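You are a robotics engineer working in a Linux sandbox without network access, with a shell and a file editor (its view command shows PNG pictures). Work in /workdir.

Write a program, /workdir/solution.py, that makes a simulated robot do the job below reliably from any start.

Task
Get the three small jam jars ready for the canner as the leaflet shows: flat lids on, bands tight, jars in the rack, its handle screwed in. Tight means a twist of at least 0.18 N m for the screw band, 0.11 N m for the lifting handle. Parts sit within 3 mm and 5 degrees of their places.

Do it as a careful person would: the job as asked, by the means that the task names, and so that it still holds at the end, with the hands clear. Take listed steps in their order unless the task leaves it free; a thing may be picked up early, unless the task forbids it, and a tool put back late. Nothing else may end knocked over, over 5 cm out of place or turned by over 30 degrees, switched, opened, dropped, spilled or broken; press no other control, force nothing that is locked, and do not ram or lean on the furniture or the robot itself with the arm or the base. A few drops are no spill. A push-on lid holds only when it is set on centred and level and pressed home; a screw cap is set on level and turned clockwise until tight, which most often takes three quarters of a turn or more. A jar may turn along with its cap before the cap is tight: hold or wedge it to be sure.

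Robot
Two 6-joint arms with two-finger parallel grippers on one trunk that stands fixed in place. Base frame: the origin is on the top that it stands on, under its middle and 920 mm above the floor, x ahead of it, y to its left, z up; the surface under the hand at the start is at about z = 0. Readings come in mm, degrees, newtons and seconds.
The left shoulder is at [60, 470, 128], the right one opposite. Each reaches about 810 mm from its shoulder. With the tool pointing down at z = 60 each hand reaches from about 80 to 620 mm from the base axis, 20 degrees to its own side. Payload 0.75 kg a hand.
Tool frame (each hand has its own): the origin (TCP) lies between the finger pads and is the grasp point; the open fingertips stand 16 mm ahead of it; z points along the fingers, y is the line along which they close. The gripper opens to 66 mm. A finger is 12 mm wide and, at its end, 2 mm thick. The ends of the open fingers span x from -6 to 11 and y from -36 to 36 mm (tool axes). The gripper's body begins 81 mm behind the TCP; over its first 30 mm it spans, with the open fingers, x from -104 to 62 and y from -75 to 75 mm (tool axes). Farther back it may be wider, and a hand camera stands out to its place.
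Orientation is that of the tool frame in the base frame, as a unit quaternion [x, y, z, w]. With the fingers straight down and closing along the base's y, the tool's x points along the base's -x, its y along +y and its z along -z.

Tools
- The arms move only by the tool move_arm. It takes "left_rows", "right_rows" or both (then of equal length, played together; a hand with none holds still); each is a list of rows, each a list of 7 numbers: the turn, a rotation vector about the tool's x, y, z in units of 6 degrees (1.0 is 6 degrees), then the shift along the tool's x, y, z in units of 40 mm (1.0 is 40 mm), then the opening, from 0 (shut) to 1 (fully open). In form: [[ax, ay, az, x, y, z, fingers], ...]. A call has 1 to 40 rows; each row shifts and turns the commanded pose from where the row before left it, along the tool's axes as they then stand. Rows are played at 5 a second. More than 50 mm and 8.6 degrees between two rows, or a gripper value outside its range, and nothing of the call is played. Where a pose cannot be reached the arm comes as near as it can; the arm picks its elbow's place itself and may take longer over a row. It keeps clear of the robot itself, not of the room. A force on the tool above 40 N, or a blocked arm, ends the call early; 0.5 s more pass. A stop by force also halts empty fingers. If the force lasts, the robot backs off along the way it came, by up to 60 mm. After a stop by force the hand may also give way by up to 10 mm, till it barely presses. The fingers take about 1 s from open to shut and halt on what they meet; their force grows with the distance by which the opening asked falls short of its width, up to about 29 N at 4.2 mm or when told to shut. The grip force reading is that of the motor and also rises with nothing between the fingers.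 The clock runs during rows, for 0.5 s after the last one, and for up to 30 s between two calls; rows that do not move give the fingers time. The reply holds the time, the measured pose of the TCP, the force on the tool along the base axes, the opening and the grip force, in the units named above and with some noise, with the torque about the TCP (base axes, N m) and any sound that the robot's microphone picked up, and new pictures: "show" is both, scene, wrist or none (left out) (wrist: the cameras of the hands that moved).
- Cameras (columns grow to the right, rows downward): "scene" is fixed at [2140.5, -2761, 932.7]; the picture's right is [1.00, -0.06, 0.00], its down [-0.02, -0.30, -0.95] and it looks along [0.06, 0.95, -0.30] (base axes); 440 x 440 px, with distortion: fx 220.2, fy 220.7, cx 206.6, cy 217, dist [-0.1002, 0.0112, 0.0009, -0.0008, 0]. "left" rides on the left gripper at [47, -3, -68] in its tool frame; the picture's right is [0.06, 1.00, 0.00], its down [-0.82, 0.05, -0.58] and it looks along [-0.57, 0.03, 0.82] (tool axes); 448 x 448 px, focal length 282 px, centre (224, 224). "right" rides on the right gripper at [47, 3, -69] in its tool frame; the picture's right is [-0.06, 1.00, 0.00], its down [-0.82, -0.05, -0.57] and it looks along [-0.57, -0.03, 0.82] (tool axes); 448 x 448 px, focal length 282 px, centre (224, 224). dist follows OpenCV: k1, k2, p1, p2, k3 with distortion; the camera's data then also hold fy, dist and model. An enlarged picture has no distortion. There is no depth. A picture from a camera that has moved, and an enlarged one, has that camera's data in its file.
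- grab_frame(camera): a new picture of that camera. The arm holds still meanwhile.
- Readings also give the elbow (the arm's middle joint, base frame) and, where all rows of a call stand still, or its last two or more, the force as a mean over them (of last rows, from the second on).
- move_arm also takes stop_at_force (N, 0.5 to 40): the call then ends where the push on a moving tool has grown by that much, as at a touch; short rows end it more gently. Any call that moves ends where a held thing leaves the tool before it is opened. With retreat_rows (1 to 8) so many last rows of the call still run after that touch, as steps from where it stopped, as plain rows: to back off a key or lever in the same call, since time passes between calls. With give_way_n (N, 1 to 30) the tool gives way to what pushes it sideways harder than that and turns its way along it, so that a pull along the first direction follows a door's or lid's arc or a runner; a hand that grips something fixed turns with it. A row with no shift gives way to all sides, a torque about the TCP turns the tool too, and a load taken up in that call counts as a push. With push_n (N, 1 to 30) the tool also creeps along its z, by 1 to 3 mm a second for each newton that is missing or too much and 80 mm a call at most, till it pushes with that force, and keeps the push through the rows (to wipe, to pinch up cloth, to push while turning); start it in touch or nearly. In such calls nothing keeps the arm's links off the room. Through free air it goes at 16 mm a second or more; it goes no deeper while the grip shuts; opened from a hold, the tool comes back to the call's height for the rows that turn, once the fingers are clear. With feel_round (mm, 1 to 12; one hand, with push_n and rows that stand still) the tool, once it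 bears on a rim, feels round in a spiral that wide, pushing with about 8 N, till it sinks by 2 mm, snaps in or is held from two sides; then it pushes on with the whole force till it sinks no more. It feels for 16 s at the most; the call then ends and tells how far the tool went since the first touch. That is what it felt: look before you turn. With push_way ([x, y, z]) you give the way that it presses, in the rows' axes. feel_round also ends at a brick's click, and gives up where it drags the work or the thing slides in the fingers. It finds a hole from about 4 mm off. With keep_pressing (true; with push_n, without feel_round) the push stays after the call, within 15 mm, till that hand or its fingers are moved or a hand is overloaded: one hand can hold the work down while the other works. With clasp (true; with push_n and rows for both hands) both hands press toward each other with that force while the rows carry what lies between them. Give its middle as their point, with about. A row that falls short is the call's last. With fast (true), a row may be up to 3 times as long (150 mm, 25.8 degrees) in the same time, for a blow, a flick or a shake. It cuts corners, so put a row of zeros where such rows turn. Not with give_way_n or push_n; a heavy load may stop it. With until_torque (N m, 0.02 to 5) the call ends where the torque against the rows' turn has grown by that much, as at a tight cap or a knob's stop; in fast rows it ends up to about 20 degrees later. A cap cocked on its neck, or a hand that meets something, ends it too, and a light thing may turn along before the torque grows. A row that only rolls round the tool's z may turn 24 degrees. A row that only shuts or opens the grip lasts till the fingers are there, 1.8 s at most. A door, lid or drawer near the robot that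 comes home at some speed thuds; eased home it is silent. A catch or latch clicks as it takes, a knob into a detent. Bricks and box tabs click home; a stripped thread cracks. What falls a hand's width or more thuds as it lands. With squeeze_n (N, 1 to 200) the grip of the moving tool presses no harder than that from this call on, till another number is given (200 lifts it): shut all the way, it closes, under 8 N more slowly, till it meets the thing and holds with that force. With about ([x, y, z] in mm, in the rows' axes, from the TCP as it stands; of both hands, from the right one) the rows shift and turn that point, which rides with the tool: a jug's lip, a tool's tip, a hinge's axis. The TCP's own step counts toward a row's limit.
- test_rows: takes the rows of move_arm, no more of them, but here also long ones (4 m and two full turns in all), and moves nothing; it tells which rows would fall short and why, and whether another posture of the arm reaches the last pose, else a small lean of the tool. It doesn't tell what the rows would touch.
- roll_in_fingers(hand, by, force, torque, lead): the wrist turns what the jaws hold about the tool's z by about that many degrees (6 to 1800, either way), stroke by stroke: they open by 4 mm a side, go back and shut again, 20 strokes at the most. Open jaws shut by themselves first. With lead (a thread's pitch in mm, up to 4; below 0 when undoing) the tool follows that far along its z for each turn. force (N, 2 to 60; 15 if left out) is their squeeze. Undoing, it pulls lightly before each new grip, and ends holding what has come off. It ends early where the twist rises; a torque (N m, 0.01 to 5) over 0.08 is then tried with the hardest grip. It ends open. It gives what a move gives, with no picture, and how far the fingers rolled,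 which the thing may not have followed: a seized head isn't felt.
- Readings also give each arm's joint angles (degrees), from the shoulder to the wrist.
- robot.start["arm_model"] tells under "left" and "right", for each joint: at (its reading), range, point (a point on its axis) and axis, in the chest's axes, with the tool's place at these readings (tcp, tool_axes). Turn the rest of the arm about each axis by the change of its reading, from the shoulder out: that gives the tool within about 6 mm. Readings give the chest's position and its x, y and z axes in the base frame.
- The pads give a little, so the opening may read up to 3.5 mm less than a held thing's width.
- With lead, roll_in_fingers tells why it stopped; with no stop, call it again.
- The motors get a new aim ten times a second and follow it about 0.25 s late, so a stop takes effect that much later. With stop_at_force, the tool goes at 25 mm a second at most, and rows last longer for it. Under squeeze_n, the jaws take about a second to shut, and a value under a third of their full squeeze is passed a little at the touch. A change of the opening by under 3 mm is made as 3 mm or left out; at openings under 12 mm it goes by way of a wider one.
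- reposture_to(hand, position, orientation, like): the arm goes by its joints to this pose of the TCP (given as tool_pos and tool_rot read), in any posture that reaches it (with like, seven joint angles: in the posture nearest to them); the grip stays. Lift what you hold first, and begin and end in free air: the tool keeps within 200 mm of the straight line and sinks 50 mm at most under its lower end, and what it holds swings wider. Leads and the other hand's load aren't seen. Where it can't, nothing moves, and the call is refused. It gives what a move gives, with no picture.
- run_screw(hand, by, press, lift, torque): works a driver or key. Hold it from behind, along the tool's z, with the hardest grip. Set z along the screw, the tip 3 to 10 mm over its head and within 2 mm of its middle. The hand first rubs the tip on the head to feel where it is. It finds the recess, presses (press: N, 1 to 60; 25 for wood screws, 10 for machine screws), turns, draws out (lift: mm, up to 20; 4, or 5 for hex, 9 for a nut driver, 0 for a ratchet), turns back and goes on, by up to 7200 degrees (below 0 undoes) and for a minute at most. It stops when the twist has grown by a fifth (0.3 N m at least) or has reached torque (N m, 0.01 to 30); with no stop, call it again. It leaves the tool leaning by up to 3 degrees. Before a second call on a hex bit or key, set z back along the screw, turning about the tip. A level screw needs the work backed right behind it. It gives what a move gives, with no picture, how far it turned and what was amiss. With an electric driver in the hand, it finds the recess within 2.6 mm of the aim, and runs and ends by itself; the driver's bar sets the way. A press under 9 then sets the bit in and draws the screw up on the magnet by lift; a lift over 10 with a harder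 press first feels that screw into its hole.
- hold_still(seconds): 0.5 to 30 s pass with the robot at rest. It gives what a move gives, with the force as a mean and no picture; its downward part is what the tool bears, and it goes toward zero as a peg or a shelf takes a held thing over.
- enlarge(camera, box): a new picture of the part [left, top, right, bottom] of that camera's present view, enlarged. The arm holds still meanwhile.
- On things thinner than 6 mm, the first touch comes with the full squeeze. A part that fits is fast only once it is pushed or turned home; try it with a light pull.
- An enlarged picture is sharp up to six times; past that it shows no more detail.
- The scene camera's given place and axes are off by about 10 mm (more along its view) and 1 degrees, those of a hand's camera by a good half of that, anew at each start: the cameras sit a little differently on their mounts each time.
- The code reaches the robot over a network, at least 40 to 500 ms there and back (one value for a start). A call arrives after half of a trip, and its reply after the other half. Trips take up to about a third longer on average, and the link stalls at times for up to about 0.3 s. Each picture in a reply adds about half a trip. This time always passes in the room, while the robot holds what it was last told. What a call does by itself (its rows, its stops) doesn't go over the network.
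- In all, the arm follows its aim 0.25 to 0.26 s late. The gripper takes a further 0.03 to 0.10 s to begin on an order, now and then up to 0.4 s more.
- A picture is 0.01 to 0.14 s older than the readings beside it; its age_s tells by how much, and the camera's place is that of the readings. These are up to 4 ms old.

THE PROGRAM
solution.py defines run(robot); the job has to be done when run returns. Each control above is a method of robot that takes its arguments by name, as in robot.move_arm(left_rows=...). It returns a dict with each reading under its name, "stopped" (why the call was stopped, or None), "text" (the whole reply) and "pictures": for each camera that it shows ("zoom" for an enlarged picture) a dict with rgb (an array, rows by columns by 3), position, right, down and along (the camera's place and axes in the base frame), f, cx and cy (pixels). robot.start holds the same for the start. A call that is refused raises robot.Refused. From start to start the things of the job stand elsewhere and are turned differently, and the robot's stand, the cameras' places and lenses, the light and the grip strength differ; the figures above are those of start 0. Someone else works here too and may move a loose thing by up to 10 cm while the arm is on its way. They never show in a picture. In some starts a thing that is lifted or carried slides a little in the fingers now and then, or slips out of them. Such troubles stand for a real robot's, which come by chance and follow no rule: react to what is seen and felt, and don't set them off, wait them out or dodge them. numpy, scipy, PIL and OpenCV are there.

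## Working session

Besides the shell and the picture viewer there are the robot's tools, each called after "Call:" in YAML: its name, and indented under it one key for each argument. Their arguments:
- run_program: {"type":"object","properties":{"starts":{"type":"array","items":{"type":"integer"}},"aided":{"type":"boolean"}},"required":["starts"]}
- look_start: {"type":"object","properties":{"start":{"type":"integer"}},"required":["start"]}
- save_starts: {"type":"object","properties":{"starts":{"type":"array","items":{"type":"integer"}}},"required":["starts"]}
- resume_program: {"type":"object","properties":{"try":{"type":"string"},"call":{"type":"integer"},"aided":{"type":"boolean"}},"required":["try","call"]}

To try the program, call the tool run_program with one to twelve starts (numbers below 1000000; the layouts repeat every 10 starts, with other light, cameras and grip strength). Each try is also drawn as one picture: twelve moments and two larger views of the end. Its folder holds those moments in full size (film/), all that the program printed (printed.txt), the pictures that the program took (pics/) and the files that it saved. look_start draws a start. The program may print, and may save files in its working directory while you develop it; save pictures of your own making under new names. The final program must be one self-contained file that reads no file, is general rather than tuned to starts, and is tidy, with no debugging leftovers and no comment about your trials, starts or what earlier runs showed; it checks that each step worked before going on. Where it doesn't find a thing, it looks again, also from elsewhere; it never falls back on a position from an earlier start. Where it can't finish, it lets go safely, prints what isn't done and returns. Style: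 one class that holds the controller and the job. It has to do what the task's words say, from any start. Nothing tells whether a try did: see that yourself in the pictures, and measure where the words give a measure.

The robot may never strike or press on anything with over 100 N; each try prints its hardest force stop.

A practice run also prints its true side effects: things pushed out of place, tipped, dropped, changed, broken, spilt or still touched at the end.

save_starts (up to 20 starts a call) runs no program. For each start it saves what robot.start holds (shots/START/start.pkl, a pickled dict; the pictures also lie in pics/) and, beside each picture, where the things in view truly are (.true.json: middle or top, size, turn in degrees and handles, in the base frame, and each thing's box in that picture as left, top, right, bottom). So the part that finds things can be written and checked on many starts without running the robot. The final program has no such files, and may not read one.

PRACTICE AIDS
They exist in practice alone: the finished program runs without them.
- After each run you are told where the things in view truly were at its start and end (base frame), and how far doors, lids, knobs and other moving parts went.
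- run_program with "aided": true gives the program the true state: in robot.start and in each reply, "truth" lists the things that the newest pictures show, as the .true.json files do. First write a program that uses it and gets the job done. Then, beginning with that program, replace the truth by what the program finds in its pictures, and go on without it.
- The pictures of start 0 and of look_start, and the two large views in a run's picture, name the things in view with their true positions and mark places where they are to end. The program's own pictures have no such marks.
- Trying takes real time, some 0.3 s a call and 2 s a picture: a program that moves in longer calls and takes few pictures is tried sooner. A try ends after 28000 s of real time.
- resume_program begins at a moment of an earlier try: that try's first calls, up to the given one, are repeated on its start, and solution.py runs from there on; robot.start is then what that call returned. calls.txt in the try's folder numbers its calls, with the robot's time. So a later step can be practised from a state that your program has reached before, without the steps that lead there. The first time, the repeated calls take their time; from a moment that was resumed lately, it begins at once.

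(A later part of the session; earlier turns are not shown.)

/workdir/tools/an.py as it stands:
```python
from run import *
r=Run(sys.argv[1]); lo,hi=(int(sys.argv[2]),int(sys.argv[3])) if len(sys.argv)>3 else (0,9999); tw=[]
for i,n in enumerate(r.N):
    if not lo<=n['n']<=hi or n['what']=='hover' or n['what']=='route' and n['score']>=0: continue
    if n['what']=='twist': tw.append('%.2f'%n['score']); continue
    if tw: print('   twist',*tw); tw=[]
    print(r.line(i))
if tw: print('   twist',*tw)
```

```bash
cd /workdir/tools; python3 an.py 022_start2 330 700 | cut -c1-130; python3 an.py 022_start9 | cut -c1-130
```

```text
124[338] down band 0.00 [171.2 -70. 80.9] t0.6 d[ 1.1 -1.8 0.6]
127[348] locate band 0.65 [170.7 -70.5 80.2] t0.2 err[-0.5 0.4 -0.3]/t0 d[-0.6 -0.5 -0.6]
130[353] confirm closed jar 0.69 [171.5 -70.7 80.4] t0.2 err[ 0.3 0.2 -0.1]/t0 d[ 0.8 -0.2 0.2]
131[363] stroke closed jar 0.00 [172. -71. 94.4] F[ 2. 3. 16.] M0.06
132[369] confirm closed jar 0.69 [171.8 -70.9 76.1] t0.0 err[ 0.6 -0.1 0.6]/t0 d[ 0.3 -0.2 0.5]
133[375] stroke closed jar 0.00 [171.7 -69. 92.2] F[ 2. 5. 18.] M0.17
134[381] confirm closed jar 0.70 [172.3 -69. 74. ] t0.0 err[ 0.1 -0.2 0.5]/t0 d[0.5 1.9 0.8]
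135[388] stroke closed jar 0.00 [171.5 -67.9 90.5] F[ 1. -1. 15.] M0.14
136[394] confirm closed jar 0.68 [171.2 -68.4 74.1] t0.0 err[ 1. -0.5 0.6]/t0 d[-1.1 0.6 2.6]
138[407] load closed jar 0.69 [166.7 -67.3 189. ] t1.3 err[ 0.4 -0.5 0.5]/t2 d[0.3 0.1 0.1]
139[409] aloft closed jar 0.00 [167.4 -66.9 188.8] t1.2 err[ 1.1 -0.1 -0.7]/t2 d[ -3.8 1.4 114.6]
   twist 0.12 0.20 0.28 0.34 0.28 0.30 0.28 0.24 0.38 0.32 0.32 0.38 0.30 0.38 0.35
156[439] load closed jar 0.71 [164.3 -69.6 197.9] t1.0 err[ 1. -0.7 0.4]/t1 d[-0.4 -0.5 0.2]
157[442] load closed jar 0.76 [172.6 -69.7 108.2] t1.3 err[ 0.5 -0. -0.3]/t1 d[0.1 0.1 0.1]
158[451] down closed jar 0.00 [171.4 -68.8 74.4] t0.4 d[0. 0.9 0.9]
161[461] locate closed jar 0.47 [170.5 -69.6 73.8] t0.2 err[ 0.3 -0.8 0.3]/t0 d[-0.9 -0.8 -0.6]
165[468] locate band 0.66 [205.5 304.4 -0.3] t0.1 err[ 0.7 -0.3 -0.8]/t0 d[0.1 0.5 0.9]
168[474] locate lid 0.54 [ 98.5 -29.1 83.3] t0.2 err[-0.1 -0.2 1.5]/t0 d[ 0.1 0.1 -0. ]
170[477] confirm band 0.62 [205.7 303.5 -0.9] t0.1 err[ 0.9 -1.2 -1.4]/t0 d[ 0.2 -0.9 -0.6]
172[500] load band 0.66 [ 90.7 -27.3 121.7] t0.2 err[-0.8 0.7 0.2]/t0 d[-0.5 0.6 0.9]
174[503] load band 0.66 [ 91.9 -28.6 92.1] t0.1 err[-0.7 0.4 0.6]/t0 d[0.1 0.1 0. ]
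175[511] down band 0.00 [ 97.9 -28.8 80.4] t0.4 d[-0.7 0.3 -0.6]
178[520] locate band 0.68 [ 97.8 -29.2 80.8] t0.1 err[-0.8 -0.3 0.3]/t0 d[-0.1 -0.4 0.5]
180[524] confirm closed jar 0.62 [ 97.6 -29. 80.6] t0.1 err[-1. -0.2 0.1]/t0 d[-0.1 0.1 -0.2]
181[537] stroke closed jar 0.00 [ 97.6 -28.2 95.1] F[1. 9. 4.] M0.05
182[543] confirm closed jar 0.67 [ 96.7 -28.5 77.7] t0.0 err[-0.9 0.5 0.2]/t0 d[-0.9 0.6 1.4]
183[554] stroke closed jar 0.00 [ 97. -27.2 92.2] F[ 2. -5. 6.] M0.06
184[560] confirm closed jar 0.68 [ 97.2 -27.6 74.7] t0.0 err[-0.4 0.3 0.2]/t0 d[0.5 0.9 1.2]
185[568] setback 0.00 <run_path>.Setback: the hand is held off its place
187[581] stock 0.00
190[585] confirm closed jar 0.65 [ 97.3 -28.1 74.5] t0.2 err[-0.2 -0.2 -0. ]/t0 d[ 0.3 -0.7 -0.5]
191[594] stroke closed jar 0.00 [ 97.4 -27.7 92.3] F[ 0. -2. 10.] M0.12
192[599] confirm closed jar 0.70 [ 98.9 -29.7 74.2] t0.0 err[ 0.3 0.1 -0.3]/t0 d[ 1.6 -1.6 0.8]
194[610] load closed jar 0.74 [ 96.4 -28. 207.2] t0.6 err[-0.2 -0.1 0.7]/t0 d[-0.1 -0.2 -0.3]
195[612] aloft closed jar 0.00 [ 96.5 -28.4 207. ] t0.6 err[-0.1 -0.5 0.5]/t0 d[ -2.4 1.3 132.8]
196[621] setback 0.00 <run_path>.Setback: the hand is held off its place
199[629] load closed jar 0.74 [ 98.3 -29.1 98.8] t0.6 err[-0.2 -0.2 0.3]/t0 d[-0.1 -0.1 0. ]
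200[634] down closed jar 0.00 [ 98.7 -28.5 73.8] t0.1 d[-0.2 1.2 -0.4]
202[650] stock 0.00
205[654] confirm closed jar 0.63 [ 98.7 -27.9 73.9] t0.1 err[ 0.1 -0.1 -0.6]/t0 d[0.1 0.5 0. ]
206[672] setback 0.00 <run_path>.Setback: the hand is held off its place
0[11] stock 0.00
4[19] locate jar 0.52 [ 88.1 181.2 28.8] t93.1 err[-1.2 0.5 -0.2]/t90 d[-0.9 0.6 3.5]
5[19] setback 0.00 <run_path>.Setback: the jar cannot be taken to its place
7[32] stock 0.00
11[39] locate jar 0.47 [ 88.1 181. 28.5] t93.0 err[-1.1 0.3 -0.5]/t90 d[-1.6 0.5 2.8]
12[39] setback 0.00 <run_path>.Setback: the jar cannot be taken to its place
14[52] stock 0.00
18[60] locate jar 0.51 [ 88.5 180.7 27.3] t90.3 err[-0.7 0.3 0.1]/t90 d[-0.5 -0.2 2.3]
19[60] setback 0.00 <run_path>.Setback: the jar cannot be taken to its place
```

```bash
cd /workdir && ls && ls src tools ex && wc -l src/*.py
```

```text
build.sh
ex
old
pics
runs
shots
solution.py
src
start0
tools
v
ex:
base.py
dev.py
e1.py
e2.py
full.py
h.py
s1.py
x10.py
x11.py
x12.py
x13.py
x3.py
x4.py
x5.py
x6.py
x7.py
x8.py
x9.py

src:
a_geo.py
b_kin.py
c_cal.py
d_room.py
e_fit.py
f_find.py
m_ctl.py
n_job.py

tools:
an.py
ba.py
cache.py
creep.py
det1.py
det2.py
dims.py
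fake.py
fitk.py
lagfit.py
leaf.py
lg.py
look1.py
mont.py
off.py
ortho.py
pole.py
run.py
runs
sh.py
stair.py
stiff.py
stiff2.py
t1.py
t2.py
t3.py
t4.py
t5.py
t6.py
   90 src/a_geo.py
  118 src/b_kin.py
  145 src/c_cal.py
  101 src/d_room.py
  157 src/e_fit.py
  153 src/f_find.py
  482 src/m_ctl.py
  330 src/n_job.py
 1576 total
```

```bash
cd /workdir && cat src/m_ctl.py
```

```text
# ---------------------------------------------------------------- controller and job

# How far a joint rests behind its command by friction, and how far gravity pulls it off.
FRICTION_LAG = np.array([0.12, 0.8, 0.22, 0.03, 0.06, 0.05]) * DEG
GRAVITY_LAG = np.array([0, 0.75, 0.33, 0, 0, 0]) * DEG
# Reach, azimuth inwards, height, lean, roll and side tilt (degrees) of the look round, and of rest.
SURVEY = np.array([(200, 5, 330, -8, 0, 0), (190, 45, 330, -8, 0, 0), (190, 90, 330, -8, 0, 0),
                   (300, 78, 300, 0, 0, 0), (320, 55, 250, 5, -15, 14), (340, 35, 310, -14, -50, 0),
                   (310, 35, 250, 0, 60, -12), (300, 45, 290, 15, 150, 0), (270, 55, 300, 0, 70, 0)])
OTHER_SURVEYS = np.array([(0, 0, 0, 0, 0, 0), (15, -12, 10, 6, -10, 0), (-10, 8, 20, 3, -25, 0)])
REST = (250, 15, 300)
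# How each part is taken: the height on it that lies at a depth in the tool, the opening before
# and with it, the way back to clear it, how far it is lifted, how far over its seat it enters,
# and how far over its seat it is let go.
GRASPS = {
    "jar": SimpleNamespace(height=48, depth=0, open=66, width=54.5, back=49, rise=90, entry=27, release=-1),
    "lid": SimpleNamespace(height=3, depth=12, open=62, width=47.6, back=9, rise=40, entry=9, release=3.5),
    "band": SimpleNamespace(height=11, depth=8, open=66, width=55.1, back=17, rise=40, entry=12, release=-1.5),
    "closed jar": SimpleNamespace(height=11, depth=8, open=66, width=55.1, back=17, rise=90, entry=27, release=-1),
    "handle": SimpleNamespace(height=116, depth=0, open=48, width=29.8, back=34, rise=75, entry=10, release=-2),
}
# What each part goes on, and how high over that its foot comes to rest before any screwing.
SEATS = {"jar": ("rack", RACK_FLOOR), "lid": ("jar", 74.0), "band": ("lid", -2.3),
         "closed jar": ("rack", RACK_FLOOR + 66), "handle": ("rack", 28.5)}
CUPS, STUD = (0, 1, 2), 3                         # the places on the rack
PITCH = {"closed jar": 4.5, "handle": 1.1}
TWIST = {"closed jar": 0.32, "handle": 0.28}      # N m beyond the wrist's friction; 0.18 and 0.11 are asked
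SEEN = 0.4                                # least score of a fit that is believed


class Setback(Exception):
    """A step did not go as planned."""


def holding(kind, lean):
    """Where a part lies in the tool frame when the fingers take it at a lean to its axis."""
    grasp = GRASPS[kind]
    height = grasp.height + (4 * abs(np.sin(lean)) if grasp.depth else 0)    # the fingertips' corners dip
    return inverse(pose(pointing(0, lean), height * UP) @ pose(np.eye(3), -grasp.depth * UP))


def backed(tool, distance):
    return shifted(tool, -distance * tool[:3, 2])


def tilt_of(frame):
    return angle_between(frame[:3, 2], UP)


def middle_of(part):
    return apply(part.frame, SHAPES[part.kind].middle * UP)


class Canner:
    def __init__(self, robot):
        self.robot, self.reply = robot, robot.start
        self.arms = {hand: new_arm(robot.start, hand) for hand in HANDS}
        for hand, arm in self.arms.items():
            self.read(hand)
            arm.command, arm.lag = arm.joints, np.zeros((2, 6))
            arm.opening, arm.load, arm.resting = FULL_OPENING, None, False
        self.body = np.vstack([solids_of("trunk", np.eye(4))] + [
            solids_of("arm foot", pose(np.eye(3), arm.shoulder * [1, 1, 0])) for arm in self.arms.values()])
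        self.rack, self.parts, self.boards, self.stands = None, [], [], NOTHING

    # ------------------------------------------------------------ moving

    def call(self, control, **arguments):
        reply = getattr(self.robot, control)(**arguments)
        if "left_tool_pos" in reply:
            self.reply = reply
            for hand in HANDS:
                self.read(hand)
        return reply

    def read(self, hand):
        """Takes over the joint readings, refined by the reading of the tool's place."""
        arm = self.arms[hand]
        joints = np.array(self.reply[hand + "_joint angles"])[JOINTS] * DEG
        read = pose(chain(arm, joints)[0][:3, :3], self.reply[hand + "_tool_pos"])
        finer = joints_for(arm, read, joints, as_read=True)
        arm.joints = joints if finer is None else finer

    def tool(self, hand):
        return true_tool(self.arms[hand], self.arms[hand].joints)

    def play(self, commands, **options):
        """Plays a list of joint commands for each hand that moves. Tells whether the twist rose."""
        rows = {}
        for hand, path in commands.items():
            arm = self.arms[hand]
            frames = [chain(arm, joints)[0] for joints in [arm.command, *path]]
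            rows[hand] = [[*(turn_vector(step[:3, :3]) / (6 * DEG)).tolist(), *(step[:3, 3] / 40).tolist(),
                           arm.opening / FULL_OPENING]
                          for step in (inverse(a) @ b for a, b in zip(frames, frames[1:]))]
        count = max(map(len, rows.values()))
        for hand in rows:
            rows[hand] += [[0] * 6 + rows[hand][-1][6:]] * (count - len(rows[hand]))
        for first in range(0, count, 40):
            stopped = self.call("move_arm", **{hand + "_rows": rows[hand][first:first + 40] for hand in rows},
                                **options)["stopped"]
            for hand, path in commands.items():
                self.arms[hand].command = self.arms[hand].joints if stopped else path[:first + 40][-1]
            if stopped and "torque grew" not in stopped:
                raise Setback(stopped)
            if stopped:
                return True
        return False

    def anchor(self, hand, joints):
        """Goes to a posture by absolute command, so that the commanded pose is known."""
        frame = chain(self.arms[hand], joints)[0]
        self.call("reposture_to", hand=hand, position=frame[:3, 3].tolist(),
                  orientation=Rotation.from_matrix(frame[:3, :3]).as_quat().tolist(),
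                  like=np.insert(joints / DEG, 2, 0).tolist())
        self.arms[hand].command = joints

    def posture(self, hand, target):
        arm = self.arms[hand]
        rough = posture_for(arm, target)
        joints = None if rough is None else joints_for(arm, target, rough)
        if joints is None:
            raise Setback("a pose is out of reach")
        return joints

    def sweep(self, hand, start, goal):
        """Postures from the start to the goal, one a row, easing in and out."""
        arm, count = self.arms[hand], 2
        while True:
            path = start + (1 - np.cos(np.linspace(0, np.pi, count + 1)))[:, None] / 2 * (goal - start)
            frames = [chain(arm, joints)[0] for joints in path]
            steps = np.array([difference(b, a) for a, b in zip(frames, frames[1:])])
            excess = max(np.linalg.norm(steps[:, :3], axis=1).max() / 30,
                         np.linalg.norm(steps[:, 3:], axis=1).max() / (6.5 * DEG))
            if excess <= 1:
                return list(path[1:])
            count = int(np.ceil(count * excess))

    def lead(self, hand, path):
        """Commands that make the joints follow a path in spite of friction and gravity,
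        and the way in which each joint goes last."""
        arm = self.arms[hand]
        commands, before, way = [], arm.joints, np.zeros(6)
        for joints in path:
            moving = np.abs(joints - before) > 0.05 * DEG
            way, before = np.where(moving, np.sign(joints - before), way), np.where(moving, joints, before)
            learnt = arm.lag.mean(0) + way * (arm.lag[0] - arm.lag[1]) / 2
            commands.append(joints + way * FRICTION_LAG + GRAVITY_LAG * gravity_levers(arm, joints) + learnt)
        return commands, way

    def drive(self, hand, path, free=True, **options):
        """Takes the joints along a path. In free air, learns from how far short they stop."""
        arm, start = self.arms[hand], self.arms[hand].joints
        commands, way = self.lead(hand, path)
        arm.resting = False
        self.play({hand: commands + commands[-1:]}, **options)
        miss = np.clip(path[-1] - arm.joints, -0.5 * DEG, 0.5 * DEG)
        if free:
            gain = np.where(np.abs(arm.joints - start) > 0.03 * DEG, 0.3, 0.6)
            arm.lag = np.clip(arm.lag + np.array([way > 0, way < 0]) * gain * miss, -DEG, DEG)

    def glide(self, hand, target, step=12.0, free=True):
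        """A straight move that slows down towards its end."""
        arm, start = self.arms[hand], self.tool(hand)
        change = difference(target, start)
        count = np.ceil(1.5 * max(np.linalg.norm(change[:3]) / step, np.linalg.norm(change[3:]) / (5 * DEG), 0.5))
        path = [arm.joints]
        for share in np.sin(np.linspace(0, np.pi / 2, int(count) + 1)[1:]):
            path.append(joints_for(arm, nudged(start, change * share), path[-1]))
            if path[-1] is None:
                raise Setback("a pose is out of reach")
        self.drive(hand, path[1:], free)

    def settle(self, hand, target, tolerance, point=(0, 0, 0)):
        """Corrects until a point of the tool rests at its place in the target pose. The last
        millimetre is made up by the wrist, whose joints stick least."""
        arm = self.arms[hand]
        for attempt in range(8):
            tool = self.tool(hand)
            miss = apply(target, point) - apply(tool, point)
            aside, askew = np.linalg.norm(miss[:2]), angle_between(tool[:3, 2], target[:3, 2])
            if aside < tolerance and abs(miss[2]) < 1.5 * tolerance and askew < DEG:
                return
            if aside < 1.8 and abs(miss[2]) < 1.5 * tolerance and askew < 0.7 * DEG and tilt_of(tool) > 120 * DEG:
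                _, points, axes = chain(arm, arm.joints)
                slope = np.cross(axes[3:5], apply(tool, point) - points[3:5])[:, :2].T
                self.drive(hand, [arm.joints + np.r_[0, 0, 0, np.linalg.solve(slope, miss[:2]), 0]])
            else:
                self.glide(hand, target)
        if np.linalg.norm(apply(target, point) - apply(self.tool(hand), point)) > 3.5:
            raise Setback("the hand is held off its place")

    def relax(self, hand):
        """Stops pressing and twisting, and stays."""
        self.drive(hand, [self.arms[hand].joints])

    def grip(self, hand, opening):
        arm = self.arms[hand]
        arm.opening = opening
        self.play({hand: [arm.command] * 4})

    def grips(self, hand, kind):
        return abs(self.reply[hand + "_opening"] - GRASPS[kind].width) < 3.2

    # ------------------------------------------------------------ planning

    def solids(self, without=()):
        return np.vstack([self.body, self.stands] + [
            solids_of(part.kind, part.frame) for part in self.parts
            if not any(part is other for other in [*without, *(arm.load for arm in self.arms.values())])])

    def shape_of(self, hand):
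        """The points of the hand with what it holds."""
        arm = self.arms[hand]
        if arm.load is None:
            return hand_points(arm.opening)
        return np.vstack([hand_points(GRASPS[arm.load.kind].width), load_points(arm.load.kind, arm.held)])

    def room(self, without=(), other=None):
        """What a hand has to keep clear of: all but the given parts, and the other hand if named."""
        points = arm_points(self.arms[other], self.arms[other].joints, self.shape_of(other)) if other else []
        return SimpleNamespace(solids=self.solids(without), boards=self.boards, other=points)

    def crowding(self, hand, tool, local, room):
        """The cost of a tool pose by how near things are; infinite where they are too near."""
        arm = self.arms[hand]
        joints = posture_for(arm, tool)
        points = arm_points(arm, joints, local)
        points[:len(local), :3] = apply(tool, local[:, :3])
        gaps = gaps_in(room, points)
        return np.inf if gaps.min() < 0 else 0.25 * np.log1p(np.exp(-gaps / 3).sum() * 3)

    def best_pose(self, hand, kind, held, frame, room, back, rise):
        """The cost and the tool pose of the best way round to have a part at the frame, such that
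        the hand can also go back along its fingers and straight up from there."""
        arm, local, options = self.arms[hand], hand_points(GRASPS[kind].open), []
        downhill = azimuth_of(frame[2, :2])
        for spin in downhill + np.arange(0, 360, 10) * DEG:
            tool = frame @ pose(turn(spin * UP), np.zeros(3)) @ inverse(held)
            ways = [backed(tool, back), shifted(tool, rise * UP)]
            if abs(tool[2, 1]) > 0.33 or np.isinf(cost := strain(arm, tool)):
                continue
            cost = max(cost, *(strain(arm, way) for way in ways)) + 12 * tool[2, 1] ** 2
            if np.isfinite(cost):
                options.append((cost + self.crowding(hand, tool, local, room), tool, ways))
        for cost, tool, ways in sorted(options, key=lambda option: option[0]):
            passed = [nudged(tool, share * difference(way, tool)) for way in ways for share in (0.3, 0.6, 1)]
            if np.isfinite(cost) and all(np.isfinite(self.crowding(hand, step, local, room)) for step in passed):
                return cost, tool
        return np.inf, None

    def pose_at(self, hand, part, held, frame):
        grasp = GRASPS[part.kind]
        return self.best_pose(hand, part.kind, held, frame, self.room(self.stack_of(frame, part)),
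                              grasp.back + 25, grasp.rise)

    def stack_of(self, frame, part):
        """The part, and the jar and lid that it sits on when it is at the frame."""
        return [part] + [other for other in self.parts if other.kind in ("jar", "lid")
                         and np.linalg.norm(other.frame[:2, 3] - frame[:2, 3]) < 15]

    def plan_transfer(self, part, seat, hands=HANDS):
        """The hand and the hold with which to take a part to its seat, or None."""
        if tilt_of(part.frame) > 50 * DEG:
            leans = (45, 55, 35, 65, -45, -55, -35, -65)
        else:
            leans = (0, 10, -10, 20, -20, 30, -30, 40, 50)[:{"lid": 5, "band": 7}.get(part.kind)]
        best, plan = np.inf, None
        for lean in leans:
            for hand in hands:
                held, cost = holding(part.kind, lean * DEG), abs(lean - leans[0]) / 35
                for frame in (part.frame, seat):
                    cost += self.pose_at(hand, part, held, frame)[0] if cost < best else 0
                if cost < best:
                    best, plan = cost, (hand, held)
        return plan

    def raised(self, hand, joints, rise):
        """The posture with the tool that much higher, drawn in as far as the reach needs."""
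        arm = self.arms[hand]
        tool = true_tool(arm, joints)
        for pull in np.arange(0, 2.1, 0.25) * rise:
            higher = shifted(tool, rise * UP - pull * level(azimuth_of(tool[:3, 3] - arm.shoulder)))
            if np.isfinite(strain(arm, higher)):
                return posture_for(arm, higher)
        return joints

    def routes(self, hand, goal):
        """Lists of postures by which to go to the goal: the plainest first, then scattered ones."""
        arm, draws = self.arms[hand], np.random.default_rng(0)
        yield [goal]
        for rise in (40, 90, 150):
            first, last = (self.raised(hand, joints, rise) for joints in (arm.joints, goal))
            yield from ([first, goal], [last, goal], [first, last, goal])
        yield [first, self.posture(hand, self.outlook(hand, *REST)), last, goal]
        for _ in range(120):
            via = arm.joints + draws.uniform() * (goal - arm.joints) + draws.normal(size=6) * [15, 15, 20, 8, 8, 0] * DEG
            if np.isfinite(strain(arm, true_tool(arm, via))) and via[4] > 15 * DEG:
                yield [via, goal]

    def travel(self, hand, target, alone=True):
        """Takes the hand to a pose by a way that is free, with the other one at rest unless it helps."""
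        if alone:
            self.rest(OTHER[hand])
        arm, goal = self.arms[hand], self.posture(hand, target)
        room, local = self.room(other=OTHER[hand]), self.shape_of(hand)

        def spare(joints):
            return gaps_in(room, arm_points(arm, joints, local)).min()

        ends = [(joints, spare(joints) - 3) for joints in (arm.joints, goal)]
        best, chosen = -14, None
        for route in self.routes(hand, goal):
            path, worst = np.vstack([self.sweep(hand, *leg) for leg in zip([arm.joints] + route, route)]), np.inf
            for joints in path:
                wanted = min(15, *(gap + np.linalg.norm((joints - end) * [60, 60, 50, 30, 30, 10]) for end, gap in ends))
                if (worst := min(worst, spare(joints) - wanted)) <= best:
                    break
            else:
                best, chosen = worst, path
            if best >= 0:
                break
        self.note("route", None, None, best, [])
        if chosen is None:
            raise Setback("no free way for the %s hand" % hand)
        self.drive(hand, chosen)

    def rest(self, hand):
        if not self.arms[hand].resting:
            self.travel(hand, self.outlook(hand, *REST), alone=False)
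            self.arms[hand].resting = True

    # ------------------------------------------------------------ looking

    def view_of(self, hand, picture):
        arm = self.arms[hand]
        joints = joints_for(arm, stated_camera(picture) @ inverse(arm.mount), arm.joints, as_read=True)
        joints = arm.joints if joints is None else joints
        tool = true_tool(arm, joints)
        return prepare(SimpleNamespace(
            hand=hand, rgb=np.ascontiguousarray(picture["rgb"], np.uint8), lens=lens_of(picture),
            joints=joints, tool=tool, camera=tool @ true_mount(arm), opening=self.reply[hand + "_opening"]))

    def look(self, hand, point=None, radius=0.0):
        """A new view from the hand as it stands; enlarged round a point if one is given."""
        self.play({hand: [self.arms[hand].command]})
        if point is None:
            return self.view_of(hand, self.call("grab_frame", camera=hand)["pictures"][hand])
        arm = self.arms[hand]
        whole = SimpleNamespace(camera=self.tool(hand) @ true_mount(arm), lens=arm.lens)
        spots = project(whole, point + radius * np.vstack([np.eye(3), -np.eye(3)]) @ whole.camera[:3, :3].T)
        half = np.clip(np.ptp(spots, axis=0).max() / 2, 40, arm.frame_size / 2)
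        middle = np.clip(spots.mean(0), half, arm.frame_size - half)
        box = np.r_[middle - half, middle + half].astype(int).tolist()
        return self.view_of(hand, self.call("enlarge", camera=hand, box=box)["pictures"]["zoom"])

    def outlook(self, hand, reach, azimuth, height, lean=0, roll=0, side=0):
        """A tool pose given from the hand's shoulder, mirrored for the left hand."""
        mirror = DEG if hand == "right" else -DEG
        place = self.arms[hand].shoulder * [1, 1, 0] + reach * level(azimuth * mirror) + height * UP
        rotation = pointing(azimuth * mirror, lean * DEG) @ turn([side * mirror, 0, 0])
        return pose(rotation @ turn([0, 0, roll * mirror]), place)

    def survey(self, entries):
        """Views of the whole top from both hands."""
        views = []
        for entry in entries:
            goals = {hand: self.posture(hand, self.outlook(hand, *entry)) for hand in HANDS}
            self.play({hand: self.sweep(hand, self.arms[hand].command, goal) + [goal] * 2
                       for hand, goal in goals.items()}, show="wrist")
            views += [self.view_of(hand, self.reply["pictures"][hand]) for hand in HANDS]
        for arm in self.arms.values():
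            arm.resting = False
        return views

    def calibrate(self):
        """Finds both arms' errors from how the top's grain lies in overlapping views."""
        for hand in HANDS:
            self.anchor(hand, self.posture(hand, self.outlook(hand, *SURVEY[0])))
        views = []
        for change in OTHER_SURVEYS:
            views += self.survey(SURVEY + change)
            adjust(self.arms, views, grain_matches(views, rough=True), [200, 60, 20, 6, 2, 1, 0.6])
            support = adjust(self.arms, views, grain_matches(views, rough=False), [1, 0.6, 0.4, 0.4])
            if np.sum(support > 40) >= 2 * len(SURVEY) - 2:
                break
        for view in views:
            view.tool = view.camera @ inverse(true_mount(self.arms[view.hand]))
        return views

    def vantages(self, hand, part):
        """Two tool poses from which the camera sees a part well, from different sides."""
        arm, middle, local = self.arms[hand], middle_of(part), hand_points(FULL_OPENING) + [0, 0, 0, 12]
        room, screens, options = self.room(), self.screens(part), []
        nearest = 140 + 1.4 * SHAPES[part.kind].size
        for further, steep, swing in itertools.product((0, 50, 110), (78, 66, 54, 42), (0, -25, 25, -55, 55)):
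            azimuth = azimuth_of(middle - arm.shoulder) + swing * DEG
            eye = middle + (nearest + further) * (UP * np.sin(steep * DEG) - level(azimuth) * np.cos(steep * DEG))
            rotation = pointing(azimuth, (75 - steep) * DEG)
            tool = pose(rotation, eye - rotation @ arm.mount[:3, 3])
            cost = strain(arm, tool) + further / 120 + ((66 - steep) / 35) ** 2
            if np.isfinite(cost) and np.isfinite(self.crowding(hand, tool, local, room)):
                unseen = hidden(screens, outline(part.kind, part.frame, eye)[0][::8], eye).mean()
                options.append((cost + 4 * unseen, eye - middle, tool))
        pairs = [(a[0] + b[0] + 0.1 * max(0, 32 - angle_between(a[1], b[1]) / DEG), a, b)
                 for a, b in itertools.combinations(options, 2)]
        if not pairs:
            raise Setback("no view of the " + part.kind)
        return [option[2] for option in sorted(min(pairs, key=lambda pair: pair[0])[1:], key=lambda o: o[1][2])]

    def screens(self, part, frame=None):
        """The solids that may hide a part: all but itself and what it rests on or holds."""
        frame = part.frame if frame is None else frame
        solids = self.solids(self.stack_of(frame, part) if part.kind != "rack" else [part])
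        return solids[distance_to(np.array([[*frame[:3, 3], *UP, 0, 0]]), solids[:, :3]) < 330]

    def locate(self, hand, part):
        """Looks closely at a part from two sides and takes over where it is."""
        self.arms[hand].opening = FULL_OPENING
        views = []
        for tool in self.vantages(hand, part):
            self.travel(hand, tool)
            views.append(self.look(hand, middle_of(part), SHAPES[part.kind].size + 18))
        frame, score = closer_fit(views, part.kind, part.frame, self.screens(part))
        self.note("locate", part, frame, score, views)
        if score < SEEN:
            raise Setback("the %s is not where it was" % part.kind)
        self.move(part, frame)

    def move(self, part, frame):
        """Takes over a part's new place; what is on the rack goes with it."""
        for other in self.parts:
            if part is self.rack and other.place is not None:
                other.frame = frame @ inverse(part.frame) @ other.frame
        part.frame = frame

    def confirm(self, hand, part):
        """Looks at a part from just over it and takes over where it is."""
        view = self.look(hand)
        frame, score = fit_part([view], part.kind, part.frame, [2, 2, 1], [0, 0, 0], self.screens(part))
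        self.note("confirm", part, frame, score, [view])
        if score < SEEN:
            raise Setback("the %s is not where it was" % part.kind)
        self.move(part, frame)

    def check_load(self, hand):
        """Looks at what the hand holds, for it may have slid. Returns the view."""
        arm, view = self.arms[hand], self.look(hand)
        kind = arm.load.kind
        if not self.grips(hand, kind):
            raise Setback("the %s is not in the fingers" % kind)
        frame, score = fit_part([view], kind, view.tool @ arm.held, [2, 0.3, 2.5], [0.005, 0.08, 0],
                                axes=view.tool[:3, :3], pivot=GRASPS[kind].height)
        self.note("load", arm.load, frame, score, [view], view.tool @ arm.held)
        if score > SEEN:
            arm.held = inverse(view.tool) @ frame
        return view

    def note(self, *a):
        pass

    def take_stock(self, views):
        """Finds the rack, and the parts that are not yet in their places."""
        frame, score = find_rack(views, self.body, azimuth_of(self.rack.frame[:3, 0]) if self.rack else 0)
        if score < 0.3:
            raise Setback("the rack is not to be seen")
        if self.rack is None:
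            self.rack = SimpleNamespace(kind="rack", frame=frame, place=None)
            self.boards = find_boards(views, np.vstack([self.body, solids_of("rack", frame)]))
        self.move(self.rack, frame)
        self.parts = [self.rack] + [part for part in self.parts if part.place is not None]
        for score, kind, frame in find_loose(views, self.boards, np.vstack([self.body, solids_of("rack", frame)[:1]])):
            part = SimpleNamespace(kind=kind, frame=frame, place=None, tight=False)
            missing = len(self.lacking(kind)) - len(self.loose(kind))
            if score > SEEN and missing and all(np.linalg.norm(middle_of(part) - middle_of(other)) > 25
                                                for other in self.parts):
                self.parts.append(part)
                if kind == "handle" or kind == "lid" and frame[2, 3] > POST_TOP - 5:
                    stand = solids_of("lid post" if kind == "lid" else "handle holder", frame)
                    self.stands = np.vstack([self.stands, stand])
        self.note("stock", None, None, 0, views)
```

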